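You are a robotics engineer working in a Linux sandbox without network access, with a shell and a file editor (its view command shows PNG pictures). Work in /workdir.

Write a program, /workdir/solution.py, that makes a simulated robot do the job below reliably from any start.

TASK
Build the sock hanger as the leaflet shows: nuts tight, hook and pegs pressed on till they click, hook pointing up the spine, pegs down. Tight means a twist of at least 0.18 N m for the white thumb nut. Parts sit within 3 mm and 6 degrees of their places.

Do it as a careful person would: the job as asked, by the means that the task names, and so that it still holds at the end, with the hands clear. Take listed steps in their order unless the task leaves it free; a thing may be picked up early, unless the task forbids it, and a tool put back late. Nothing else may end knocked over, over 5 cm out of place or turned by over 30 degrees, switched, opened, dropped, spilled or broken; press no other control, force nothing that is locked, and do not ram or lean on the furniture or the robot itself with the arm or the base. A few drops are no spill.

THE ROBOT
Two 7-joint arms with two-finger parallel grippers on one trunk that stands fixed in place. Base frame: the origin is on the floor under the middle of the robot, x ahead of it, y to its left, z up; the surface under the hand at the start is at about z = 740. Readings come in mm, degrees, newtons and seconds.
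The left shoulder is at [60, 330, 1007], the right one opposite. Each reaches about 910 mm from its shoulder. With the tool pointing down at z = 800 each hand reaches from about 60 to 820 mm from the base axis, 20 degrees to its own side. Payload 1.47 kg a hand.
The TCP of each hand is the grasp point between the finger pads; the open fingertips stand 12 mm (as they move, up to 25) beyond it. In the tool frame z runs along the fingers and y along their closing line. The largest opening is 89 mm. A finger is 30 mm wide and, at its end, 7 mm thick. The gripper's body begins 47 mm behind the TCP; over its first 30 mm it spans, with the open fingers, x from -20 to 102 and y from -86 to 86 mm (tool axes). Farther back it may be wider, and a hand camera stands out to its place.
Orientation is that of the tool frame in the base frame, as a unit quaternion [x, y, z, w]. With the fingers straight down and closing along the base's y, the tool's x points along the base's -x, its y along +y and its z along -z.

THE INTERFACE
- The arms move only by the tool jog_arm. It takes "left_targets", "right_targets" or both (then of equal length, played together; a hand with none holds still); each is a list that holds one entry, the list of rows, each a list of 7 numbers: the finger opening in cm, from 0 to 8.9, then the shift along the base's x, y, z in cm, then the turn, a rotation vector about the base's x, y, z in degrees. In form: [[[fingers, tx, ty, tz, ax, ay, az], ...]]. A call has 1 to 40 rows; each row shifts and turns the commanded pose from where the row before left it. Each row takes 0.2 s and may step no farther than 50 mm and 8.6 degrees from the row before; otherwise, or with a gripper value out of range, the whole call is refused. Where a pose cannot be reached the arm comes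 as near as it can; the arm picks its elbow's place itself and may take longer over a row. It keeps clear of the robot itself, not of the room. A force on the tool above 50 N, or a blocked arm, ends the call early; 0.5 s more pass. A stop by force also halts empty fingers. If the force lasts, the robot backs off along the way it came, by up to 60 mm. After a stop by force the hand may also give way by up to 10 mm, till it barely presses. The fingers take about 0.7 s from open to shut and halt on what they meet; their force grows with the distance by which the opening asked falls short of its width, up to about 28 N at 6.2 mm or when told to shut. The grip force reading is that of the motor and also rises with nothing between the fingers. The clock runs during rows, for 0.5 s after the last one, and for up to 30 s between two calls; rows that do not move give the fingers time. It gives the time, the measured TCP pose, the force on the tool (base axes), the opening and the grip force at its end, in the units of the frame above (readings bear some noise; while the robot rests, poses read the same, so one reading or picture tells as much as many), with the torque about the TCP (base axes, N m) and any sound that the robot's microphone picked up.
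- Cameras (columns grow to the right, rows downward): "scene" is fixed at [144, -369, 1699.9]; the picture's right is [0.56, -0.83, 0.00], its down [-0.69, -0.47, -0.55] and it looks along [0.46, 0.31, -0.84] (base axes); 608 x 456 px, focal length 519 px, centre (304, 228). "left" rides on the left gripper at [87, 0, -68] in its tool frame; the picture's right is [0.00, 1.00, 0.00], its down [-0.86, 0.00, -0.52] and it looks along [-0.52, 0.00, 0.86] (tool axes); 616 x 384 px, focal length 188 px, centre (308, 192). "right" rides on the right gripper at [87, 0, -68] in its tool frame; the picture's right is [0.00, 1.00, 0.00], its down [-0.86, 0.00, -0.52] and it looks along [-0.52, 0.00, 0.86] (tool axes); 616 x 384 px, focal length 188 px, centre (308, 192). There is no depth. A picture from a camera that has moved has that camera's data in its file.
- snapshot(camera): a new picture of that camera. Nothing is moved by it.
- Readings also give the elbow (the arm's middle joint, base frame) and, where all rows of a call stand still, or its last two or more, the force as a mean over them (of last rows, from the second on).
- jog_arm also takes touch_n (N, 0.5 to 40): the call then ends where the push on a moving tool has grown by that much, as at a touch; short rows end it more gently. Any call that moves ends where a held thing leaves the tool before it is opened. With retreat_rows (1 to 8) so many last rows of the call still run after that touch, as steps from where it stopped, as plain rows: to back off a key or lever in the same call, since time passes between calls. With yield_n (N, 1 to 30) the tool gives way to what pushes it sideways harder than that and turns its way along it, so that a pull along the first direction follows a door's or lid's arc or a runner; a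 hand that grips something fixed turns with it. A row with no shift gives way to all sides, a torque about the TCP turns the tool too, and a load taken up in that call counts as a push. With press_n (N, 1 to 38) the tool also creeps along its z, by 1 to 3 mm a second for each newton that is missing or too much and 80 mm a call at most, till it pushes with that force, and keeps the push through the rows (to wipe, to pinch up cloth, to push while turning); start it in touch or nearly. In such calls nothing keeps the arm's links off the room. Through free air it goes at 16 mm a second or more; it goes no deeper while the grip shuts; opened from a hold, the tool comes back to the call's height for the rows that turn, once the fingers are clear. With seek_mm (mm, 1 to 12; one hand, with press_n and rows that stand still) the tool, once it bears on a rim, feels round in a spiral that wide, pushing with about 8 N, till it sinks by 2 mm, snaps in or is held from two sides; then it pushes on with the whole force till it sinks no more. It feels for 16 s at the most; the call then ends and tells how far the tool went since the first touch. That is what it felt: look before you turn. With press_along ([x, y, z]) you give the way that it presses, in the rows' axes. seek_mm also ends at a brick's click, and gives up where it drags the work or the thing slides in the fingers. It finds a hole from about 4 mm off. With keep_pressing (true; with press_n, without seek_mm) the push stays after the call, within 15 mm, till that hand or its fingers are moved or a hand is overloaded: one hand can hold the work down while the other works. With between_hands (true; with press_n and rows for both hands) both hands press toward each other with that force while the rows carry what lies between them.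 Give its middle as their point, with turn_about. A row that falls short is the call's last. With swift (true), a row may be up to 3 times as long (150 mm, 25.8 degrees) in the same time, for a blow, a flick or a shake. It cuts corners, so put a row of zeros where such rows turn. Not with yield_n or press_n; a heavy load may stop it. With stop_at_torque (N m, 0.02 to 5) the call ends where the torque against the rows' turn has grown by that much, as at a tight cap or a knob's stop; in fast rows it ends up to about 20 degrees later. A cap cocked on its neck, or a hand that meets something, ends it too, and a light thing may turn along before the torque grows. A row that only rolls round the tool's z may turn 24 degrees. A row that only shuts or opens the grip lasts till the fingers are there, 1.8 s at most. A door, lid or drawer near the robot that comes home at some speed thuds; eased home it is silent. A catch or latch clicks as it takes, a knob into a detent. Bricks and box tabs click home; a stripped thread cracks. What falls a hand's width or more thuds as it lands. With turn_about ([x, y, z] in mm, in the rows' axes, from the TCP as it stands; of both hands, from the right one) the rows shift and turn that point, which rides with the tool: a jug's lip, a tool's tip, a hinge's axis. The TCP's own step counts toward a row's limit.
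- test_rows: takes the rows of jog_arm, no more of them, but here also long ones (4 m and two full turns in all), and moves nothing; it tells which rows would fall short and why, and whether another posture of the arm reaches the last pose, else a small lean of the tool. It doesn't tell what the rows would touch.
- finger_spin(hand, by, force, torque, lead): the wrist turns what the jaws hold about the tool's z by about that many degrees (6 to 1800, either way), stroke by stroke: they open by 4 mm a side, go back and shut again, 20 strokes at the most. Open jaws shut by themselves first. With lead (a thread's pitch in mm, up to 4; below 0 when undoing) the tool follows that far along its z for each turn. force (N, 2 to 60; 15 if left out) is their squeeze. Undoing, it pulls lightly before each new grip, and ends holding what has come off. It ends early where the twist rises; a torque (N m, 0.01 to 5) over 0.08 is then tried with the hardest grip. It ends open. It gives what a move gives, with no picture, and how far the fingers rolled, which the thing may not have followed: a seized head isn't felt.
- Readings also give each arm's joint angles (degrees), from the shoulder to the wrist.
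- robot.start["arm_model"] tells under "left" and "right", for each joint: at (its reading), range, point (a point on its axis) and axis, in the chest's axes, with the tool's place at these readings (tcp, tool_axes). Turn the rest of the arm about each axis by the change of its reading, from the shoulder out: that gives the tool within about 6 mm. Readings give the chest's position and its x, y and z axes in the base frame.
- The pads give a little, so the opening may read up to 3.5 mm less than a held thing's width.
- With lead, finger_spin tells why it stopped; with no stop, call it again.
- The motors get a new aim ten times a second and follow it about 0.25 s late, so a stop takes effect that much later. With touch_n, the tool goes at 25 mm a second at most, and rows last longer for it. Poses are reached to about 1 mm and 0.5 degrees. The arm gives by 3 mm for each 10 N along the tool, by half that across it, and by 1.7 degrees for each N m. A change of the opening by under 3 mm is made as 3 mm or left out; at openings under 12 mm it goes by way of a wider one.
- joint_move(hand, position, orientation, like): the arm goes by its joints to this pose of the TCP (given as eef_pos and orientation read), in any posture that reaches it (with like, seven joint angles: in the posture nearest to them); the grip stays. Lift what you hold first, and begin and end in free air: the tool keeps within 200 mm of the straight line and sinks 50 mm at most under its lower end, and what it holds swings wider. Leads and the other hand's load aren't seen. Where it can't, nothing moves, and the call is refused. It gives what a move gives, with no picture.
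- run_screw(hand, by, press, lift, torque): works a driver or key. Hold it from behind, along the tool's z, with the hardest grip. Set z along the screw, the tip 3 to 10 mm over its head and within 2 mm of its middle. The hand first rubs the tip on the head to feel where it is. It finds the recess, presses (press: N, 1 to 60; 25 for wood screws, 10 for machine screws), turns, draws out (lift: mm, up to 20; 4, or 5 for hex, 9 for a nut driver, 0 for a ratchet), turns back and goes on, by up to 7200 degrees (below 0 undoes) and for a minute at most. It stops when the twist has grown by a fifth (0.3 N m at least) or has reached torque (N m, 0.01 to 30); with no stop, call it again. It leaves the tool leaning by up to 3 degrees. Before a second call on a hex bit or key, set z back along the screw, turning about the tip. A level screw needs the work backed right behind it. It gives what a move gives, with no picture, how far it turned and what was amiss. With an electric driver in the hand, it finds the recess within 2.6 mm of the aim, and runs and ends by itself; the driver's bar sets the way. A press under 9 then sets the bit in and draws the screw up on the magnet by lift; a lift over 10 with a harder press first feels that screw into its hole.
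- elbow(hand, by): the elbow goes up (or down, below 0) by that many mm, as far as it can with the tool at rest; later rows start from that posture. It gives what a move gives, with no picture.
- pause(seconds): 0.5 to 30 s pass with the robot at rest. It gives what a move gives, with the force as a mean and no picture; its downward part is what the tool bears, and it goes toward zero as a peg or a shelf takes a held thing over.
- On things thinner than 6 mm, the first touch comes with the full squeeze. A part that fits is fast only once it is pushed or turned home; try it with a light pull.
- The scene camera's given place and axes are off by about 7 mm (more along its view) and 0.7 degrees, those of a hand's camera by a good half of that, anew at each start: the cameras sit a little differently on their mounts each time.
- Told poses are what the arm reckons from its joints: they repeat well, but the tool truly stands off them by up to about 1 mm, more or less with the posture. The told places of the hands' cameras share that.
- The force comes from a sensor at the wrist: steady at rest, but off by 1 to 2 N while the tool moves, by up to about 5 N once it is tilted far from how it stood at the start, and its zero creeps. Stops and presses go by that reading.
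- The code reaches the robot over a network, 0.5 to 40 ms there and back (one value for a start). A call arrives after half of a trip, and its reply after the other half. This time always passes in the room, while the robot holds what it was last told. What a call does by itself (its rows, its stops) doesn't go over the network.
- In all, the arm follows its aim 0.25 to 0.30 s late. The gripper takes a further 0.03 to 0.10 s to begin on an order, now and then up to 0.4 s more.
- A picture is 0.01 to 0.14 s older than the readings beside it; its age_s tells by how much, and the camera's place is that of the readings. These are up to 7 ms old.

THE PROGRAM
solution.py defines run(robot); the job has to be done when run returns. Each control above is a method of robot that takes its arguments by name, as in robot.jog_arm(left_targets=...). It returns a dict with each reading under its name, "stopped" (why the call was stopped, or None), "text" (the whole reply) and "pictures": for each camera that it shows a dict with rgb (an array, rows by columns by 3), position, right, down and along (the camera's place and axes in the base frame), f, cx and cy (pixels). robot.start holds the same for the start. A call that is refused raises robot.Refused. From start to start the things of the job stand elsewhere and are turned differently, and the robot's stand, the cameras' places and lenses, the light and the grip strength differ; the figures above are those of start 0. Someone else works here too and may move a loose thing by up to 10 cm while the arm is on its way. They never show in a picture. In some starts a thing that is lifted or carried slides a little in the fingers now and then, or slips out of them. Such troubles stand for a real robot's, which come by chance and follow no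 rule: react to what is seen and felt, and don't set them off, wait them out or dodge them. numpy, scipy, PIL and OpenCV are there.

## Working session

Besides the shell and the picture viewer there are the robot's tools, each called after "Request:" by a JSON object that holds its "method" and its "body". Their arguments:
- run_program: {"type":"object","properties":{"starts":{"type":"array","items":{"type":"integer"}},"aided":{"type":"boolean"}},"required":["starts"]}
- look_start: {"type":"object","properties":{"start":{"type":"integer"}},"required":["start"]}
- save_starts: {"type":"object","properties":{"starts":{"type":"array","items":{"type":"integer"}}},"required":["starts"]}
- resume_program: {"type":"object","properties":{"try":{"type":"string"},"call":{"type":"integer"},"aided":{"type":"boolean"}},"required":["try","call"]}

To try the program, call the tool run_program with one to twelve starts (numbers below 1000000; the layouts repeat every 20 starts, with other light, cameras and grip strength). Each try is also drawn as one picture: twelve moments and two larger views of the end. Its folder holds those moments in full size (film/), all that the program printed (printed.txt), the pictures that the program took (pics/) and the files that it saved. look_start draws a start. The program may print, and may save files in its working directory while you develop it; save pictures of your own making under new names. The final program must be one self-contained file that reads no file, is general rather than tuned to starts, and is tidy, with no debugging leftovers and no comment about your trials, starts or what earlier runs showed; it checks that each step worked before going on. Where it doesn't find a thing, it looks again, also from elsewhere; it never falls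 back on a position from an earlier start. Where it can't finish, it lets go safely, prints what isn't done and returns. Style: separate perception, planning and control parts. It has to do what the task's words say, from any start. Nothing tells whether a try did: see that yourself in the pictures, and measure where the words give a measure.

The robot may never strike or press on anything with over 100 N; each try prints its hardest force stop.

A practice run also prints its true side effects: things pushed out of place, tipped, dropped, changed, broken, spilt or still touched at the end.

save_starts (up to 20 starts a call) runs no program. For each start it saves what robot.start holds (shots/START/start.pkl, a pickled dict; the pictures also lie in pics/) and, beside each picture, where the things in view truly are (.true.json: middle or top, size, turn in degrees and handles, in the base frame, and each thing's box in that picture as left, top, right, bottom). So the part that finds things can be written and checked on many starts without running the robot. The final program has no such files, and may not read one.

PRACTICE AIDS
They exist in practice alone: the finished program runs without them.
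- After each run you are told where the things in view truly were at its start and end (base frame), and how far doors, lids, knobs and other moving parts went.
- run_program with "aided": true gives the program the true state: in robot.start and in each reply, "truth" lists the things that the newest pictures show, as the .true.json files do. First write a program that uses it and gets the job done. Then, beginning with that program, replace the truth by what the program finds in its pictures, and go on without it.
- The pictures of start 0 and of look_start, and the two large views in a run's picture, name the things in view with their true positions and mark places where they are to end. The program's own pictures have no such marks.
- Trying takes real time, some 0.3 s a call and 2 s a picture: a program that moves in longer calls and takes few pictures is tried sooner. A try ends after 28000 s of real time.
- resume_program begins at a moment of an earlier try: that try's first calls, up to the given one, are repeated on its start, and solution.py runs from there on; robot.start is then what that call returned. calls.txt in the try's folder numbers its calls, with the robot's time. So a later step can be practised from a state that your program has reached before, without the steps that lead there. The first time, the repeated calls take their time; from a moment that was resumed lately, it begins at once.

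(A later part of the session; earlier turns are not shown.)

Request:
{"method": "run_program", "body": {"starts": [148,149,150,151,152,153,154,155,156,157,158,159]}}

```text
start 148: the program ran to its end; ended at 1300 s after 549 calls; force stops 0; side effects: none; picture: runs/040_start148/film.png
truly, at the start (base frame, mm): white hanger spine middle [649.0, 96.0, 763.0], turned 123.0 degrees; short teal bar middle [542.0, 465.0, 754.0], turned 165.0 degrees; long teal bar middle [615.0, 332.0, 757.0], turned 0.0 degrees; white thumb nut middle [546.0, 255.0, 759.0], turned 22.0 degrees; pink hanger peg middle [765.0, -128.0, 756.0], turned -111.0 degrees; pink hanger peg middle [495.0, -293.0, 756.0], turned -171.0 degrees; pink hanger peg middle [753.0, -218.0, 756.0], turned 18.0 degrees; pink hanger peg middle [714.0, -398.0, 746.0], turned -61.0 degrees; white thumb nut middle [533.0, 5.0, 759.0], turned -135.0 degrees; pink hanger peg middle [643.0, -112.0, 756.0], turned 3.0 degrees; pink hanger peg middle [643.0, -183.0, 756.0], turned -117.0 degrees; pink hanger peg middle [621.0, -241.0, 756.0], turned -90.0 degrees; pink hanger peg middle [582.0, -398.0, 746.0], turned -74.0 degrees; pink hanger peg middle [523.0, -113.0, 756.0], turned 77.0 degrees; pink hanger peg middle [671.0, -330.0, 756.0], turned 98.0 degrees; white hanger hook middle [666.0, 210.0, 758.0], turned -179.0 degrees
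truly, at the end (base frame, mm): white hanger spine middle [601.0, -5.0, 764.0], turned -86.0 degrees; short teal bar middle [622.0, -4.0, 757.0], turned -86.0 degrees; long teal bar middle [533.0, -11.0, 757.0], turned -86.0 degrees; white thumb nut middle [539.0, -10.0, 773.0], turned -21.0 degrees; pink hanger peg middle [507.0, -147.0, 756.0], turned -84.0 degrees; pink hanger peg middle [492.0, 72.0, 756.0], turned -86.0 degrees; pink hanger peg middle [488.0, 121.0, 756.0], turned -86.0 degrees; pink hanger peg middle [500.0, -49.0, 756.0], turned -86.0 degrees; white thumb nut middle [627.0, -4.0, 773.0], turned 178.0 degrees; pink hanger peg middle [583.0, 41.0, 756.0], turned -86.0 degrees; pink hanger peg middle [579.0, 97.0, 756.0], turned -85.0 degrees; pink hanger peg middle [590.0, -55.0, 756.0], turned -85.0 degrees; pink hanger peg middle [495.0, 23.0, 756.0], turned -87.0 degrees; pink hanger peg middle [594.0, -110.0, 756.0], turned -86.0 degrees; pink hanger peg middle [504.0, -97.0, 756.0], turned -87.0 degrees; white hanger hook middle [702.0, 1.0, 758.0], turned -87.0 degrees
The sock hanger is built.

start 149: the program ran to its end; ended at 1382 s after 571 calls; force stops 0; side effects: none; picture: runs/040_start149/film.png
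truly, at the start (base frame, mm): white hanger spine middle [534.0, 98.0, 763.0], turned 119.0 degrees; short teal bar middle [619.0, 484.0, 757.0], turned 174.0 degrees; long teal bar middle [608.0, 375.0, 757.0], turned 1.0 degrees; white thumb nut middle [594.0, 247.0, 759.0], turned 141.0 degrees; pink hanger peg middle [862.0, -142.0, 746.0], turned 149.0 degrees; pink hanger peg middle [607.0, -309.0, 748.0], turned 0.0 degrees; pink hanger peg middle [647.0, -103.0, 756.0], turned 0.0 degrees; pink hanger peg middle [623.0, -197.0, 756.0], turned 54.0 degrees; white thumb nut middle [603.0, 299.0, 759.0], turned -85.0 degrees; pink hanger peg middle [586.0, -80.0, 756.0], turned -2.0 degrees; pink hanger peg middle [537.0, -204.0, 756.0], turned 34.0 degrees; pink hanger peg middle [435.0, -177.0, 748.0], turned -54.0 degrees; pink hanger peg middle [712.0, -263.0, 756.0], turned -50.0 degrees; pink hanger peg middle [527.0, -69.0, 756.0], turned -55.0 degrees; pink hanger peg middle [526.0, -290.0, 756.0], turned -160.0 degrees; white hanger hook middle [723.0, 149.0, 758.0], turned 66.0 degrees
truly, at the end (base frame, mm): white hanger spine middle [610.0, -5.0, 764.0], turned -86.0 degrees; short teal bar middle [630.0, -4.0, 757.0], turned -86.0 degrees; long teal bar middle [542.0, -10.0, 757.0], turned -86.0 degrees; white thumb nut middle [636.0, -3.0, 773.0], turned 63.0 degrees; pink hanger peg middle [516.0, -146.0, 756.0], turned -85.0 degrees; pink hanger peg middle [512.0, -97.0, 756.0], turned -86.0 degrees; pink hanger peg middle [588.0, 98.0, 756.0], turned -86.0 degrees; pink hanger peg middle [501.0, 73.0, 756.0], turned -87.0 degrees; white thumb nut middle [548.0, -9.0, 773.0], turned -116.0 degrees; pink hanger peg middle [598.0, -54.0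, 756.0], turned -87.0 degrees; pink hanger peg middle [592.0, 42.0, 756.0], turned -87.0 degrees; pink hanger peg middle [509.0, -47.0, 756.0], turned -87.0 degrees; pink hanger peg middle [498.0, 121.0, 756.0], turned -84.0 degrees; pink hanger peg middle [601.0, -109.0, 756.0], turned -88.0 degrees; pink hanger peg middle [504.0, 24.0, 756.0], turned -86.0 degrees; white hanger hook middle [711.0, 2.0, 758.0], turned -85.0 degrees
The sock hanger is built.

start 150: the program ran to its end; ended at 1242 s after 525 calls; force stops 0; side effects: none; picture: runs/040_start150/film.png
truly, at the start (base frame, mm): white hanger spine middle [608.0, -90.0, 763.0], turned 61.0 degrees; short teal bar middle [509.0, 410.0, 754.0], turned 10.0 degrees; long teal bar middle [503.0, 281.0, 757.0], turned 0.0 degrees; white thumb nut middle [368.0, -5.0, 759.0], turned 87.0 degrees; pink hanger peg middle [793.0, -222.0, 746.0], turned -72.0 degrees; pink hanger peg middle [650.0, -223.0, 756.0], turned -113.0 degrees; pink hanger peg middle [632.0, -456.0, 746.0], turned 167.0 degrees; pink hanger peg middle [627.0, -294.0, 756.0], turned -21.0 degrees; white thumb nut middle [383.0, 165.0, 759.0], turned -169.0 degrees; pink hanger peg middle [345.0, -181.0, 748.0], turned -98.0 degrees; pink hanger peg middle [485.0, -460.0, 746.0], turned 18.0 degrees; pink hanger peg middle [415.0, -292.0, 756.0], turned 129.0 degrees; pink hanger peg middle [559.0, -305.0, 756.0], turned -72.0 degrees; pink hanger peg middle [477.0, -192.0, 756.0], turned 168.0 degrees; pink hanger peg middle [335.0, -296.0, 746.0], turned 155.0 degrees; white hanger hook middle [644.0, 173.0, 758.0], turned 82.0 degrees
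truly, at the end (base frame, mm): white hanger spine middle [510.0, 4.0, 764.0], turned -92.0 degrees; short teal bar middle [530.0, 3.0, 757.0], turned -92.0 degrees; long teal bar middle [442.0, 6.0, 757.0], turned -93.0 degrees; white thumb nut middle [536.0, 3.0, 773.0], turned 37.0 degrees; pink hanger peg middle [401.0, -125.0, 756.0], turned -94.0 degrees; pink hanger peg middle [496.0, 52.0, 756.0], turned -92.0 degrees; pink hanger peg middle [405.0, -28.0, 756.0], turned -93.0 degrees; pink hanger peg middle [491.0, -100.0, 756.0], turned -92.0 degrees; white thumb nut middle [448.0, 6.0, 773.0], turned 74.0 degrees; pink hanger peg middle [403.0, -76.0, 756.0], turned -94.0 degrees; pink hanger peg middle [409.0, 44.0, 756.0], turned -93.0 degrees; pink hanger peg middle [411.0, 93.0, 756.0], turned -93.0 degrees; pink hanger peg middle [493.0, -44.0, 756.0], turned -92.0 degrees; pink hanger peg middle [498.0, 108.0, 756.0], turned -91.0 degrees; pink hanger peg middle [413.0, 142.0, 756.0], turned -92.0 degrees; white hanger hook middle [611.0, 0.0, 758.0], turned -92.0 degrees
hook: the left hand was stopped in row 10 (left hand): the held thing left the tool; the commanded pose is now the measured one
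The sock hanger is built.

start 151: the program ran to its end; ended at 1256 s after 560 calls; force stops 0; side effects: none; picture: runs/040_start151/film.png
truly, at the start (base frame, mm): white hanger spine middle [542.0, 230.0, 763.0], turned -5.0 degrees; short teal bar middle [565.0, 497.0, 757.0], turned 0.0 degrees; long teal bar middle [565.0, 432.0, 757.0], turned 0.0 degrees; white thumb nut middle [401.0, 389.0, 753.0], turned 89.0 degrees; pink hanger peg middle [750.0, -34.0, 746.0], turned -12.0 degrees; pink hanger peg middle [669.0, -89.0, 756.0], turned -90.0 degrees; pink hanger peg middle [702.0, -297.0, 746.0], turned 151.0 degrees; pink hanger peg middle [689.0, -227.0, 756.0], turned 89.0 degrees; white thumb nut middle [450.0, 241.0, 759.0], turned -123.0 degrees; pink hanger peg middle [571.0, -37.0, 756.0], turned -90.0 degrees; pink hanger peg middle [587.0, -271.0, 746.0], turned -101.0 degrees; pink hanger peg middle [395.0, -121.0, 750.0], turned -90.0 degrees; pink hanger peg middle [673.0, -130.0, 756.0], turned 82.0 degrees; pink hanger peg middle [444.0, -14.0, 756.0], turned 134.0 degrees; pink hanger peg middle [476.0, -122.0, 756.0], turned 11.0 degrees; white hanger hook middle [701.0, 311.0, 758.0], turned 37.0 degrees
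truly, at the end (base frame, mm): white hanger spine middle [580.0, -8.0, 764.0], turned -90.0 degrees; short teal bar middle [601.0, -8.0, 757.0], turned -89.0 degrees; long teal bar middle [512.0, -9.0, 757.0], turned -90.0 degrees; white thumb nut middle [519.0, -9.0, 773.0], turned -140.0 degrees; pink hanger peg middle [478.0, -144.0, 756.0], turned -89.0 degrees; pink hanger peg middle [565.0, 39.0, 756.0], turned -89.0 degrees; pink hanger peg middle [476.0, 76.0, 756.0], turned -90.0 degrees; pink hanger peg middle [477.0, -46.0, 756.0], turned -88.0 degrees; white thumb nut middle [606.0, -8.0, 773.0], turned -164.0 degrees; pink hanger peg middle [567.0, -113.0, 756.0], turned -90.0 degrees; pink hanger peg middle [476.0, 125.0, 756.0], turned -90.0 degrees; pink hanger peg middle [477.0, -94.0, 756.0], turned -90.0 degrees; pink hanger peg middle [477.0, 27.0, 756.0], turned -91.0 degrees; pink hanger peg middle [564.0, 95.0, 756.0], turned -89.0 degrees; pink hanger peg middle [566.0, -57.0, 756.0], turned -89.0 degrees; white hanger hook middle [682.0, -8.0, 758.0], turned -91.0 degrees
The sock hanger is built.

start 152: the program ran to its end; ended at 1395 s after 603 calls; force stops 0; side effects: none; picture: runs/040_start152/film.png
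truly, at the start (base frame, mm): white hanger spine middle [610.0, -45.0, 763.0], turned 81.0 degrees; short teal bar middle [504.0, 453.0, 756.0], turned 34.0 degrees; long teal bar middle [565.0, 332.0, 757.0], turned 0.0 degrees; white thumb nut middle [566.0, 243.0, 759.0], turned -16.0 degrees; pink hanger peg middle [742.0, -171.0, 751.0], turned -95.0 degrees; pink hanger peg middle [430.0, -289.0, 756.0], turned -119.0 degrees; pink hanger peg middle [597.0, -395.0, 746.0], turned 129.0 degrees; pink hanger peg middle [563.0, -232.0, 756.0], turned -14.0 degrees; white thumb nut middle [644.0, 15.0, 759.0], turned 136.0 degrees; pink hanger peg middle [554.0, -118.0, 756.0], turned -134.0 degrees; pink hanger peg middle [666.0, -225.0, 756.0], turned -171.0 degrees; pink hanger peg middle [672.0, -351.0, 750.0], turned 43.0 degrees; pink hanger peg middle [524.0, -346.0, 751.0], turned -145.0 degrees; pink hanger peg middle [473.0, -137.0, 756.0], turned -90.0 degrees; pink hanger peg middle [398.0, -232.0, 752.0], turned 108.0 degrees; white hanger hook middle [585.0, 138.0, 758.0], turned 3.0 degrees
truly, at the end (base frame, mm): white hanger spine middle [558.0, -35.0, 764.0], turned -90.0 degrees; short teal bar middle [578.0, -35.0, 757.0], turned -90.0 degrees; long teal bar middle [490.0, -35.0, 757.0], turned -90.0 degrees; white thumb nut middle [496.0, -36.0, 773.0], turned -29.0 degrees; pink hanger peg middle [455.0, 1.0, 756.0], turned -90.0 degrees; pink hanger peg middle [455.0, 99.0, 756.0], turned -90.0 degrees; pink hanger peg middle [455.0, -72.0, 756.0], turned -89.0 degrees; pink hanger peg middle [542.0, -139.0, 756.0], turned -90.0 degrees; white thumb nut middle [584.0, -35.0, 773.0], turned 46.0 degrees; pink hanger peg middle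 [543.0, 69.0, 756.0], turned -91.0 degrees; pink hanger peg middle [543.0, 13.0, 756.0], turned -91.0 degrees; pink hanger peg middle [455.0, -170.0, 756.0], turned -88.0 degrees; pink hanger peg middle [455.0, 50.0, 756.0], turned -91.0 degrees; pink hanger peg middle [542.0, -83.0, 756.0], turned -90.0 degrees; pink hanger peg middle [455.0, -120.0, 756.0], turned -90.0 degrees; white hanger hook middle [659.0, -34.0, 758.0], turned -88.0 degrees
peg 3 of the long bar: the part has shifted in the fingers
The sock hanger is built.

start 153: the program ran to its end; ended at 1268 s after 539 calls; force stops 0; side effects: none; picture: runs/040_start153/film.png
truly, at the start (base frame, mm): white hanger spine middle [591.0, -23.0, 763.0], turned 100.0 degrees; short teal bar middle [621.0, 356.0, 757.0], turned -1.0 degrees; long teal bar middle [620.0, 291.0, 757.0], turned -1.0 degrees; white thumb nut middle [582.0, 144.0, 759.0], turned 106.0 degrees; pink hanger peg middle [887.0, -321.0, 746.0], turned 154.0 degrees; pink hanger peg middle [550.0, -298.0, 756.0], turned -150.0 degrees; pink hanger peg middle [672.0, -443.0, 746.0], turned 161.0 degrees; pink hanger peg middle [740.0, -430.0, 746.0], turned -25.0 degrees; white thumb nut middle [533.0, 86.0, 759.0], turned -137.0 degrees; pink hanger peg middle [621.0, -179.0, 756.0], turned -91.0 degrees; pink hanger peg middle [558.0, -450.0, 746.0], turned 84.0 degrees; pink hanger peg middle [708.0, -267.0, 756.0], turned -177.0 degrees; pink hanger peg middle [476.0, -317.0, 756.0], turned 86.0 degrees; pink hanger peg middle [501.0, -172.0, 756.0], turned -138.0 degrees; pink hanger peg middle [465.0, -249.0, 756.0], turned 139.0 degrees; white hanger hook middle [699.0, 139.0, 758.0], turned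 -97.0 degrees
truly, at the end (base frame, mm): white hanger spine middle [603.0, -9.0, 764.0], turned -89.0 degrees; short teal bar middle [623.0, -8.0, 757.0], turned -88.0 degrees; long teal bar middle [534.0, -11.0, 757.0], turned -89.0 degrees; white thumb nut middle [629.0, -9.0, 773.0], turned -7.0 degrees; pink hanger peg middle [501.0, -145.0, 756.0], turned -89.0 degrees; pink hanger peg middle [591.0, -113.0, 756.0], turned -90.0 degrees; pink hanger peg middle [498.0, 74.0, 756.0], turned -90.0 degrees; pink hanger peg middle [498.0, 123.0, 756.0], turned -89.0 degrees; white thumb nut middle [541.0, -10.0, 773.0], turned 157.0 degrees; pink hanger peg middle [585.0, 94.0, 756.0], turned -88.0 degrees; pink hanger peg middle [500.0, -47.0, 756.0], turned -89.0 degrees; pink hanger peg middle [590.0, -58.0, 756.0], turned -87.0 degrees; pink hanger peg middle [499.0, 25.0, 756.0], turned -89.0 degrees; pink hanger peg middle [587.0, 39.0, 756.0], turned -88.0 degrees; pink hanger peg middle [500.0, -96.0, 756.0], turned -90.0 degrees; white hanger hook middle [704.0, -7.0, 758.0], turned -89.0 degrees
spine: the left hand was stopped in row 4 (left hand): the held thing left the tool; the commanded pose is now the measured one
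spine: something lies under the part
peg 2 of the long bar: the right hand was stopped in row 10 (right hand): the held thing left the tool; the commanded pose is now the measured one
The sock hanger is built.

start 154: the program ran to its end; ended at 1192 s after 507 calls; force stops 0; side effects: none; picture: runs/040_start154/film.png
truly, at the start (base frame, mm): white hanger spine middle [605.0, 182.0, 763.0], turned 1.0 degrees; short teal bar middle [543.0, 434.0, 757.0], turned 12.0 degrees; long teal bar middle [465.0, 332.0, 757.0], turned 0.0 degrees; white thumb nut middle [315.0, 276.0, 759.0], turned 31.0 degrees; pink hanger peg middle [698.0, -282.0, 746.0], turned 43.0 degrees; pink hanger peg middle [372.0, -321.0, 756.0], turned -34.0 degrees; pink hanger peg middle [602.0, -387.0, 746.0], turned 107.0 degrees; pink hanger peg middle [600.0, -296.0, 756.0], turned 147.0 degrees; white thumb nut middle [365.0, 212.0, 759.0], turned 36.0 degrees; pink hanger peg middle [313.0, -127.0, 756.0], turned -176.0 degrees; pink hanger peg middle [297.0, -304.0, 748.0], turned -90.0 degrees; pink hanger peg middle [464.0, -190.0, 756.0], turned -92.0 degrees; pink hanger peg middle [369.0, -243.0, 756.0], turned -35.0 degrees; pink hanger peg middle [483.0, -120.0, 756.0], turned 149.0 degrees; pink hanger peg middle [452.0, -405.0, 746.0], turned 39.0 degrees; white hanger hook middle [468.0, 174.0, 758.0], turned 63.0 degrees
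truly, at the end (base frame, mm): white hanger spine middle [442.0, 5.0, 764.0], turned -84.0 degrees; short teal bar middle [463.0, 7.0, 757.0], turned -84.0 degrees; long teal bar middle [375.0, -2.0, 757.0], turned -84.0 degrees; white thumb nut middle [381.0, -1.0, 773.0], turned 2.0 degrees; pink hanger peg middle [331.0, 80.0, 756.0], turned -85.0 degrees; pink hanger peg middle [327.0, 128.0, 756.0], turned -83.0 degrees; pink hanger peg middle [343.0, -41.0, 756.0], turned -85.0 degrees; pink hanger peg middle [438.0, -99.0, 756.0], turned -87.0 degrees; white thumb nut middle [468.0, 7.0, 773.0], turned -11.0 degrees; pink hanger peg middle [348.0, -90.0, 756.0], turned -83.0 degrees; pink hanger peg middle [353.0, -139.0, 756.0], turned -84.0 degrees; pink hanger peg middle [423.0, 52.0, 756.0], turned -85.0 degrees; pink hanger peg middle [432.0, -43.0, 756.0], turned -86.0 degrees; pink hanger peg middle [417.0, 107.0, 756.0], turned -84.0 degrees; pink hanger peg middle [336.0, 32.0, 756.0], turned -87.0 degrees; white hanger hook middle [543.0, 15.0, 758.0], turned -83.0 degrees
The sock hanger is built.

start 155: the program ran to its end; ended at 1039 s after 415 calls; force stops 0; side effects: none; picture: runs/040_start155/film.png
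truly, at the start (base frame, mm): white hanger spine middle [666.0, 134.0, 763.0], turned -114.0 degrees; short teal bar middle [538.0, 541.0, 757.0], turned -20.0 degrees; long teal bar middle [565.0, 432.0, 757.0], turned 0.0 degrees; white thumb nut middle [414.0, 91.0, 759.0], turned -166.0 degrees; pink hanger peg middle [729.0, 17.0, 752.0], turned -14.0 degrees; pink hanger peg middle [669.0, -89.0, 756.0], turned -90.0 degrees; pink hanger peg middle [517.0, -248.0, 746.0], turned -82.0 degrees; pink hanger peg middle [671.0, -248.0, 751.0], turned -38.0 degrees; white thumb nut middle [639.0, 239.0, 759.0], turned -94.0 degrees; pink hanger peg middle [571.0, -37.0, 756.0], turned -90.0 degrees; pink hanger peg middle [436.0, -178.0, 756.0], turned -167.0 degrees; pink hanger peg middle [397.0, -105.0, 748.0], turned -103.0 degrees; pink hanger peg middle [661.0, -157.0, 756.0], turned -19.0 degrees; pink hanger peg middle [480.0, -21.0, 756.0], turned 14.0 degrees; pink hanger peg middle [578.0, -232.0, 756.0], turned -26.0 degrees; white hanger hook middle [429.0, 256.0, 758.0], turned 122.0 degrees
truly, at the end (base frame, mm): white hanger spine middle [547.0, -24.0, 764.0], turned -90.0 degrees; short teal bar middle [567.0, -24.0, 757.0], turned -90.0 degrees; long teal bar middle [479.0, -24.0, 757.0], turned -90.0 degrees; white thumb nut middle [573.0, -24.0, 773.0], turned -134.0 degrees; pink hanger peg middle [729.0, 18.0, 746.0], turned -6.0 degrees; pink hanger peg middle [670.0, -92.0, 756.0], turned -91.0 degrees; pink hanger peg middle [517.0, -248.0, 746.0], turned -82.0 degrees; pink hanger peg middle [671.0, -249.0, 751.0], turned -41.0 degrees; white thumb nut middle [485.0, -24.0, 773.0], turned -39.0 degrees; pink hanger peg middle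 [647.0, 60.0, 756.0], turned -135.0 degrees; pink hanger peg middle [437.0, -178.0, 756.0], turned -167.0 degrees; pink hanger peg middle [397.0, -105.0, 748.0], turned -103.0 degrees; pink hanger peg middle [662.0, -156.0, 756.0], turned -19.0 degrees; pink hanger peg middle [540.0, 152.0, 756.0], turned -134.0 degrees; pink hanger peg middle [579.0, -237.0, 755.0], turned -31.0 degrees; white hanger hook middle [648.0, -29.0, 759.0], turned -98.0 degrees
spine: the left hand was stopped in row 3 (left hand): the held thing left the tool; the commanded pose is now the measured one
hook: the fingers met something on their way down
hook: the part has shifted in the fingers
hook: the fingers met something on their way down
hook: the fingers met something on their way down
hook: the fingers met something on their way down
hook: the fingers met something on their way down
hook: the fingers did not close on the part
hook: the fingers did not close on the part
hook: the fingers did not close on the part
hook: the fingers did not close on the part
Not done: hook, peg 1 of the short bar, peg 2 of the short bar, peg 3 of the short bar, peg 4 of the short bar, peg 1 of the long bar, peg 2 of the long bar, peg 3 of the long bar, peg 4 of the long bar, peg 5 of the long bar, peg 6 of the long bar

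start 156: the program ran to its end; ended at 1290 s after 573 calls; force stops 0; side effects: none; picture: runs/040_start156/film.png
truly, at the start (base frame, mm): white hanger spine middle [570.0, -148.0, 763.0], turned 66.0 degrees; short teal bar middle [581.0, 307.0, 757.0], turned 0.0 degrees; long teal bar middle [581.0, 242.0, 757.0], turned 0.0 degrees; white thumb nut middle [601.0, 11.0, 759.0], turned -72.0 degrees; pink hanger peg middle [680.0, -228.0, 756.0], turned -90.0 degrees; pink hanger peg middle [601.0, -412.0, 756.0], turned -8.0 degrees; pink hanger peg middle [488.0, -378.0, 756.0], turned -99.0 degrees; pink hanger peg middle [499.0, -439.0, 748.0], turned 27.0 degrees; white thumb nut middle [488.0, 18.0, 759.0], turned -118.0 degrees; pink hanger peg middle [582.0, -227.0, 756.0], turned -90.0 degrees; pink hanger peg middle [564.0, -401.0, 756.0], turned -1.0 degrees; pink hanger peg middle [661.0, -494.0, 746.0], turned -152.0 degrees; pink hanger peg middle [487.0, -338.0, 756.0], turned -93.0 degrees; pink hanger peg middle [484.0, -226.0, 756.0], turned -90.0 degrees; pink hanger peg middle [696.0, -380.0, 756.0], turned 96.0 degrees; white hanger hook middle [654.0, 130.0, 758.0], turned 166.0 degrees
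truly, at the end (base frame, mm): white hanger spine middle [564.0, -12.0, 764.0], turned -87.0 degrees; short teal bar middle [584.0, -10.0, 757.0], turned -87.0 degrees; long teal bar middle [496.0, -15.0, 757.0], turned -88.0 degrees; white thumb nut middle [590.0, -11.0, 773.0], turned -55.0 degrees; pink hanger peg middle [462.0, -52.0, 756.0], turned -88.0 degrees; pink hanger peg middle [457.0, 68.0, 756.0], turned -87.0 degrees; pink hanger peg middle [455.0, 117.0, 756.0], turned -87.0 degrees; pink hanger peg middle [466.0, -150.0, 756.0], turned -88.0 degrees; white thumb nut middle [502.0, -15.0, 773.0], turned -118.0 degrees; pink hanger peg middle [543.0, 92.0, 756.0], turned -87.0 degrees; pink hanger peg middle [554.0, -116.0, 756.0], turned -87.0 degrees; pink hanger peg middle [459.0, 21.0, 756.0], turned -91.0 degrees; pink hanger peg middle [551.0, -60.0, 756.0], turned -87.0 degrees; pink hanger peg middle [546.0, 36.0, 756.0], turned -87.0 degrees; pink hanger peg middle [464.0, -101.0, 756.0], turned -88.0 degrees; white hanger hook middle [665.0, -7.0, 758.0], turned -86.0 degrees
peg 6 of the long bar: the right hand was stopped in row 2 (right hand): the held thing left the tool; the commanded pose is now the measured one
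The sock hanger is built.

start 157: the program ran to its end; ended at 1232 s after 533 calls; force stops 0; side effects: none; picture: runs/040_start157/film.png
truly, at the start (base frame, mm): white hanger spine middle [438.0, 252.0, 763.0], turned -179.0 degrees; short teal bar middle [414.0, 531.0, 757.0], turned 18.0 degrees; long teal bar middle [465.0, 432.0, 757.0], turned 0.0 degrees; white thumb nut middle [332.0, 147.0, 759.0], turned 30.0 degrees; pink hanger peg middle [615.0, 201.0, 756.0], turned 44.0 degrees; pink hanger peg middle [472.0, -286.0, 746.0], turned -37.0 degrees; pink hanger peg middle [576.0, -321.0, 746.0], turned -133.0 degrees; pink hanger peg middle [521.0, -173.0, 756.0], turned 91.0 degrees; white thumb nut middle [350.0, 242.0, 759.0], turned 163.0 degrees; pink hanger peg middle [421.0, -20.0, 756.0], turned -97.0 degrees; pink hanger peg middle [387.0, -217.0, 756.0], turned 22.0 degrees; pink hanger peg middle [309.0, -133.0, 756.0], turned -63.0 degrees; pink hanger peg middle [391.0, -126.0, 756.0], turned -100.0 degrees; pink hanger peg middle [313.0, -36.0, 756.0], turned -5.0 degrees; pink hanger peg middle [528.0, -224.0, 756.0], turned -91.0 degrees; white hanger hook middle [516.0, 85.0, 758.0], turned 132.0 degrees
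truly, at the end (base frame, mm): white hanger spine middle [455.0, 2.0, 764.0], turned -92.0 degrees; short teal bar middle [474.0, 1.0, 757.0], turned -92.0 degrees; long teal bar middle [387.0, 5.0, 757.0], turned -92.0 degrees; white thumb nut middle [481.0, 1.0, 773.0], turned -47.0 degrees; pink hanger peg middle [349.0, -79.0, 756.0], turned -92.0 degrees; pink hanger peg middle [357.0, 140.0, 756.0], turned -92.0 degrees; pink hanger peg middle [355.0, 91.0, 756.0], turned -92.0 degrees; pink hanger peg middle [353.0, 42.0, 756.0], turned -92.0 degrees; white thumb nut middle [393.0, 4.0, 773.0], turned 124.0 degrees; pink hanger peg middle [443.0, 107.0, 756.0], turned -93.0 degrees; pink hanger peg middle [435.0, -101.0, 756.0], turned -92.0 degrees; pink hanger peg middle [347.0, -127.0, 756.0], turned -93.0 degrees; pink hanger peg middle [441.0, 51.0, 756.0], turned -93.0 degrees; pink hanger peg middle [351.0, -30.0, 756.0], turned -93.0 degrees; pink hanger peg middle [437.0, -45.0, 756.0], turned -92.0 degrees; white hanger hook middle [556.0, -1.0, 758.0], turned -90.0 degrees
peg 5 of the long bar: the part has shifted in the fingers
The sock hanger is built.

start 158: the program ran to its end; ended at 1608 s after 683 calls; force stops 0; side effects: none; picture: runs/040_start158/film.png
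truly, at the start (base frame, mm): white hanger spine middle [440.0, -6.0, 763.0], turned -8.0 degrees; short teal bar middle [523.0, 298.0, 757.0], turned -177.0 degrees; long teal bar middle [565.0, 232.0, 757.0], turned 0.0 degrees; white thumb nut middle [566.0, -22.0, 759.0], turned -22.0 degrees; pink hanger peg middle [705.0, -212.0, 756.0], turned 64.0 degrees; pink hanger peg middle [631.0, -306.0, 756.0], turned -91.0 degrees; pink hanger peg middle [571.0, -512.0, 746.0], turned 61.0 degrees; pink hanger peg middle [415.0, -344.0, 756.0], turned 21.0 degrees; white thumb nut middle [630.0, 24.0, 759.0], turned 33.0 degrees; pink hanger peg middle [499.0, -214.0, 756.0], turned 1.0 degrees; pink hanger peg middle [495.0, -440.0, 754.0], turned -4.0 degrees; pink hanger peg middle [665.0, -504.0, 746.0], turned -177.0 degrees; pink hanger peg middle [687.0, -397.0, 756.0], turned 106.0 degrees; pink hanger peg middle [391.0, -237.0, 751.0], turned 97.0 degrees; pink hanger peg middle [568.0, -254.0, 756.0], turned -56.0 degrees; white hanger hook middle [586.0, -117.0, 758.0], turned 68.0 degrees
truly, at the end (base frame, mm): white hanger spine middle [550.0, -24.0, 764.0], turned -90.0 degrees; short teal bar middle [569.0, -24.0, 757.0], turned -90.0 degrees; long teal bar middle [482.0, -23.0, 757.0], turned -91.0 degrees; white thumb nut middle [488.0, -24.0, 773.0], turned 44.0 degrees; pink hanger peg middle [534.0, -128.0, 756.0], turned -90.0 degrees; pink hanger peg middle [534.0, -72.0, 756.0], turned -90.0 degrees; pink hanger peg middle [447.0, -59.0, 756.0], turned -90.0 degrees; pink hanger peg middle [446.0, -158.0, 756.0], turned -89.0 degrees; white thumb nut middle [576.0, -23.0, 773.0], turned 45.0 degrees; pink hanger peg middle [534.0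, 80.0, 756.0], turned -89.0 degrees; pink hanger peg middle [446.0, -108.0, 756.0], turned -90.0 degrees; pink hanger peg middle [448.0, 111.0, 756.0], turned -90.0 degrees; pink hanger peg middle [448.0, 62.0, 756.0], turned -91.0 degrees; pink hanger peg middle [447.0, 13.0, 756.0], turned -90.0 degrees; pink hanger peg middle [534.0, 24.0, 756.0], turned -90.0 degrees; white hanger hook middle [651.0, -23.0, 758.0], turned -90.0 degrees
peg 4 of the short bar: the right hand was stopped in row 20 (right hand): the held thing left the tool; the commanded pose is now the measured one
peg 1 of the long bar: the right hand was stopped in row 11 (right hand): the held thing left the tool; the commanded pose is now the measured one
peg 1 of the long bar: the right hand was stopped in row 11 (right hand): the held thing left the tool; the commanded pose is now the measured one
The sock hanger is built.

start 159: the program ran to its end; ended at 1337 s after 595 calls; force stops 0; side effects: none; picture: runs/040_start159/film.png
truly, at the start (base frame, mm): white hanger spine middle [736.0, 257.0, 763.0], turned 44.0 degrees; short teal bar middle [715.0, 507.0, 756.0], turned 25.0 degrees; long teal bar middle [625.0, 392.0, 757.0], turned -1.0 degrees; white thumb nut middle [521.0, 262.0, 759.0], turned 134.0 degrees; pink hanger peg middle [769.0, -68.0, 756.0], turned 24.0 degrees; pink hanger peg middle [721.0, -131.0, 756.0], turned -91.0 degrees; pink hanger peg middle [720.0, -183.0, 756.0], turned -91.0 degrees; pink hanger peg middle [618.0, -162.0, 756.0], turned 87.0 degrees; white thumb nut middle [456.0, 295.0, 751.0], turned -146.0 degrees; pink hanger peg middle [624.0, -77.0, 756.0], turned -91.0 degrees; pink hanger peg middle [608.0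, -118.0, 756.0], turned 85.0 degrees; pink hanger peg middle [560.0, -359.0, 746.0], turned 26.0 degrees; pink hanger peg middle [633.0, -338.0, 746.0], turned 5.0 degrees; pink hanger peg middle [499.0, -70.0, 756.0], turned -95.0 degrees; pink hanger peg middle [517.0, -257.0, 756.0], turned 168.0 degrees; white hanger hook middle [553.0, 28.0, 758.0], turned -12.0 degrees
truly, at the end (base frame, mm): white hanger spine middle [604.0, 0.0, 764.0], turned -95.0 degrees; short teal bar middle [624.0, -2.0, 757.0], turned -95.0 degrees; long teal bar middle [536.0, 5.0, 757.0], turned -95.0 degrees; white thumb nut middle [630.0, -3.0, 773.0], turned 119.0 degrees; pink hanger peg middle [490.0, -126.0, 756.0], turned -95.0 degrees; pink hanger peg middle [581.0, -103.0, 756.0], turned -95.0 degrees; pink hanger peg middle [593.0, 49.0, 756.0], turned -95.0 degrees; pink hanger peg middle [494.0, -77.0, 756.0], turned -95.0 degrees; white thumb nut middle [543.0, 5.0, 773.0], turned 52.0 degrees; pink hanger peg middle [585.0, -47.0, 756.0], turned -95.0 degrees; pink hanger peg middle [598.0, 104.0, 756.0], turned -94.0 degrees; pink hanger peg middle [498.0, -29.0, 756.0], turned -94.0 degrees; pink hanger peg middle [504.0, 44.0, 756.0], turned -95.0 degrees; pink hanger peg middle [512.0, 141.0, 756.0], turned -94.0 degrees; pink hanger peg middle [508.0, 93.0, 756.0], turned -96.0 degrees; white hanger hook middle [705.0, -9.0, 758.0], turned -95.0 degrees
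short bar: the left hand was stopped in row 3 (left hand): the held thing left the tool; the commanded pose is now the measured one
peg 2 of the long bar: the part does not lie right in its seat
The sock hanger is built.
```

```bash
cd /workdir && ls -ld --time-style=full-iso runs/040* | awk '{print $7,$9}' && cmp solution.py solution_040.py && echo same; cat end036.py | head -50; cat off.py; cat runs/040_start155/calls.txt | tail -150 | awk '{printf "%s:%s:%s ",$1,$2,$4}'
```

```text
12:11:08.361344765 runs/040_start148
12:11:57.993346858 runs/040_start149
12:06:01.717331831 runs/040_start150
12:06:27.313332910 runs/040_start151
12:13:54.501351772 runs/040_start152
12:07:29.185335520 runs/040_start153
12:05:19.237330039 runs/040_start154
12:00:59.281319075 runs/040_start155
12:09:30.809340650 runs/040_start156
12:06:39.857333440 runs/040_start157
12:16:03.669357220 runs/040_start158
12:10:48.137343912 runs/040_start159
same
from judge import judge, rot
import numpy as np
# spine, short, long, nut, nut, hook, ten pegs: x y z yaw as printed at the end of each try
D={100:"598 6 764 -88;618 7 757 -87;531 3 757 -87;624 7 773 0;537 3 773 0;;497 -35 756 -87;492 86 756 -88;494 37 756 -86;502 -133 756 -87;578 109 756 -86;489 135 756 -87;500 -84 756 -87;588 -98 756 -88;585 -43 756 -87;581 54 756 -88",
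101:"545 -1 764 -90;565 -1 757 -91;477 0 757 -91;483 -1 773 0;571 -2 773 0;646 -2 758 -91;441 -85 756 -92;531 47 756 -91;529 -49 756 -91;440 -134 756 -91;532 103 756 -90;528 -104 756 -92;444 85 756 -91;443 36 756 -91;444 134 756 -90;442 -35 756 -92",
102:"562 3 764 -82;582 5 757 -82;494 -6 757 -83;588 6 773 0;501 -5 773 0;662 16 758 -83;477 -144 756 -81;448 74 756 -83;470 -95 756 -82;442 122 756 -82;533 104 756 -84;455 26 756 -84;554 -47 756 -83;541 48 756 -82;562 -102 756 -83;464 -46 756 -84",
103:"542 3 764 -90;563 3 757 -90;474 3 757 -91;480 3 773 0;568 3 773 0;643 3 758 -89;527 107 756 -90;439 -33 756 -91;528 -46 756 -89;440 137 756 -90;438 -81 756 -92;440 89 756 -91;528 -101 756 -90;438 -131 756 -91;527 51 756 -91;439 39 756 -91",
104:"604 -4 764 -89;624 -3 757 -89;536 -5 757 -89;542 -4 773 0;630 -3 773 0;;504 -140 756 -89;503 -91 756 -89;590 -51 756 -89;499 79 756 -89;588 100 756 -89;590 -107 756 -89;501 -42 756 -89;500 30 756 -89;589 45 756 -90;498 128 756 -89",
105:"592 -23 764 -87;612 -22 757 -86;524 -28 757 -87;618 -21 773 0;531 -27 773 0;693 -17 758 -86;497 -163 756 -87;585 -128 756 -86;487 6 756 -87;484 55 756 -87;569 80 756 -87;481 104 756 -87;574 24 756 -86;494 -115 756 -86;491 -66 756 -87;581 -72 756 -86",
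106:"600 0 764 -89;619 0 757 -89;532 -1 757 -90;626 1 773 0;538 -1 773 0;701 3 758 -89;498 -134 756 -91;585 -48 756 -89;497 35 756 -90;496 85 756 -91;583 48 756 -89;496 134 756 -91;586 -104 756 -89;497 -37 756 -89;497 -86 756 -90;582 104 756 -89",
107:"557 6 764 -86;577 7 757 -84;489 1 757 -86;583 7 773 0;495 1 773 0;658 12 758 -87;456 -37 756 -86;537 50 756 -83;445 133 756 -86;460 -86 756 -86;452 35 756 -86;547 -45 756 -84;449 84 756 -86;552 -100 756 -86;532 107 756 -84;463 -135 756 -86",
108:"601 -13 764 -92;621 -14 757 -92;533 -12 757 -92;539 -12 773 0;627 -14 773 0;702 -15 758 -89;494 -144 756 -93;500 75 756 -93;502 123 756 -92;497 -47 756 -92;587 35 756 -92;589 91 756 -92;584 -61 756 -92;499 26 756 -93;582 -116 756 -92;495 -95 756 -92",
109:"602 -12 764 -90;621 -12 757 -90;534 -11 757 -91;628 -12 773 0;540 -12 773 0;703 -14 758 -93;497 -145 756 -92;497 -96 756 -90;587 -117 756 -89;501 123 756 -92;586 35 756 -90;587 -61 756 -90;498 -47 756 -91;500 74 756 -91;585 92 756 -90;499 25 756 -91"}
def show(D):
    for s,t in D.items():
        rows=[[float(v) for v in r.split()] for r in t.split(';')]; note=''
        if not rows[5]:
            sp=rows[0]; rows[5]=[*(sp[:2]+rot(sp[3])@(0,101)),758,sp[3]]; note='(hook not listed, left out)'
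        print(s,judge([(k,r[:3],r[3]) for k,r in zip(['spine','short','long','nut','nut','hook']+['peg']*10,rows)]),note)
if __name__=='__main__': show(D)
"""offline access to the pictures of an unaided run"""
import json,os
exec(open('/workdir/dev.py').read())
class Off:
    def __init__(s,run,board_z=750.):
        s.d=f'runs/{run}'
        s.F={int(f.split('/')[-1].split('_')[0]):f for f in glob.glob(s.d+'/pics/*_[lr]*.png') if '/000_' not in f}
        s.N=sorted(s.F); s.mount={'left':np.zeros(6),'right':np.zeros(6)}
        cache=s.d+'/mounts.pkl'
        if os.path.exists(cache): s.mount=pickle.load(open(cache,'rb'))
        else:
            sc=s.survey(board_z)
            for k in (8,12):
                P=[s.pic(n) for n in s.N[k:k+4]]
                T=[q for q in sc.loose if q.kind!='nut' and sc.bench.bears_level(q)]
                m=calibrate(P,T)
                if m is not None: s.mount[s.hand(s.N[k])]=m
            pickle.dump(s.mount,open(cache,'wb'))
        s.scene0=s.survey(board_z); s.bench=s.scene0.bench
    def survey(s,z):
        P=[s.pic(n) for n in s.N[:8]]; sc=Scene(Bench(P,z))
        for p in P: sc.update(p)
        return sc
    def hand(s,n): return s.F[n].split('_')[-1][:-4]
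    def rgb(s,n): return cv2.imread(s.F[n])[...,::-1]
    def shot(s,n): return dict({k:(np.array(v) if isinstance(v,list) else v) for k,v in json.load(open(s.F[n][:-3]+'json')).items()},rgb=s.rgb(n))
    def tool(s,n): return Picture(s.shot(n),np.zeros(6),[]).told@inverse(CAMERA)
    def pic(s,n,opening=0):
        return Picture(s.shot(n),s.mount[s.hand(n)],boxes_of(s.tool(n),opening)[:8])
    def scene(s,pose,count):
        sc=Scene(s.bench)
        for seat in LEAFLET[:count]: sc.build_in(seat,pose)
        return sc
def show(q): return f"<{q.kind} {q.middle.round(1)} y{yaw_of(q.pose):.0f} t{tilt_of(q.pose):.0f} b{q.blur:.1f}>"
266:790.1:snapshot 267:794.5:jog_arm 268:794.6:snapshot 269:797.2:jog_arm 270:798.6:jog_arm 271:799.8:jog_arm 272:799.8:snapshot 273:803.3:jog_arm 274:803.3:snapshot 275:807.6:jog_arm 276:807.6:snapshot 277:809.5:jog_arm 278:810.8:jog_arm 279:811.9:jog_arm 280:812.0:snapshot 281:815.5:jog_arm 282:815.5:snapshot 283:819.7:jog_arm 284:819.7:snapshot 285:822.2:jog_arm 286:823.6:jog_arm 287:824.8:jog_arm 288:824.8:snapshot 289:828.3:jog_arm 290:828.4:snapshot 291:832.5:jog_arm 292:832.5:snapshot 293:835.2:jog_arm 294:836.5:jog_arm 295:837.6:jog_arm 296:837.6:snapshot 297:841.0:jog_arm 298:841.0:snapshot 299:843.5:jog_arm 300:843.5:snapshot 301:847.7:jog_arm 302:847.7:snapshot 303:849.8:jog_arm 304:850.8:jog_arm 305:852.5:jog_arm 306:853.5:jog_arm 307:854.5:jog_arm 308:855.6:jog_arm 309:860.7:jog_arm 310:861.7:jog_arm 311:862.6:jog_arm 312:863.8:jog_arm 313:865.4:jog_arm 314:865.4:snapshot 315:869.9:jog_arm 316:871.4:jog_arm 317:872.9:joint_move 318:877.1:jog_arm 319:877.1:snapshot 320:879.7:jog_arm 321:881.4:jog_arm 322:882.6:jog_arm 323:883.8:jog_arm 324:884.9:jog_arm 325:884.9:snapshot 326:890.4:jog_arm 327:893.0:jog_arm 328:893.0:snapshot 329:895.4:jog_arm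 330:895.4:snapshot 331:899.3:jog_arm 332:899.3:snapshot 333:901.5:jog_arm 334:902.6:jog_arm 335:904.4:jog_arm 336:905.5:jog_arm 337:906.5:jog_arm 338:907.5:jog_arm 339:912.4:jog_arm 340:913.4:jog_arm 341:914.3:jog_arm 342:915.5:jog_arm 343:917.0:jog_arm 344:917.1:snapshot 345:921.0:jog_arm 346:925.0:jog_arm 347:925.1:snapshot 348:927.4:jog_arm 349:929.5:jog_arm 350:930.6:jog_arm 351:931.6:jog_arm 352:932.8:jog_arm 353:932.8:snapshot 354:938.0:jog_arm 355:940.4:jog_arm 356:940.4:snapshot 357:942.8:jog_arm 358:942.8:snapshot 359:946.4:jog_arm 360:946.4:snapshot 361:948.5:jog_arm 362:949.5:jog_arm 363:951.2:jog_arm 364:952.2:jog_arm 365:953.2:jog_arm 366:954.1:jog_arm 367:959.1:jog_arm 368:960.1:jog_arm 369:961.5:jog_arm 370:962.8:jog_arm 371:964.4:jog_arm 372:964.4:snapshot 373:969.8:jog_arm 374:969.8:snapshot 375:972.0:jog_arm 376:973.8:jog_arm 377:975.0:jog_arm 378:976.1:jog_arm 379:977.3:jog_arm 380:977.3:snapshot 381:979.6:jog_arm 382:981.0:joint_move 383:984.9:jog_arm 384:985.0:snapshot 385:987.4:jog_arm 386:988.8:joint_move 387:989.8:jog_arm 388:989.8:snapshot 389:993.6:jog_arm 390:993.6:snapshot 391:995.7:jog_arm 392:996.6:jog_arm 393:998.4:jog_arm 394:999.6:jog_arm 395:1000.5:jog_arm 396:1001.5:jog_arm 397:1006.3:jog_arm 398:1007.3:jog_arm 399:1008.3:jog_arm 400:1009.5:jog_arm 401:1011.0:jog_arm 402:1011.1:snapshot 403:1015.6:jog_arm 404:1019.6:jog_arm 405:1019.6:snapshot 406:1022.1:jog_arm 407:1023.8:jog_arm 408:1025.0:jog_arm 409:1025.9:jog_arm 410:1027.1:jog_arm 411:1027.1:snapshot 412:1032.0:jog_arm 413:1034.6:jog_arm 414:1034.6:snapshot 415:1038.5:jog_arm 
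```

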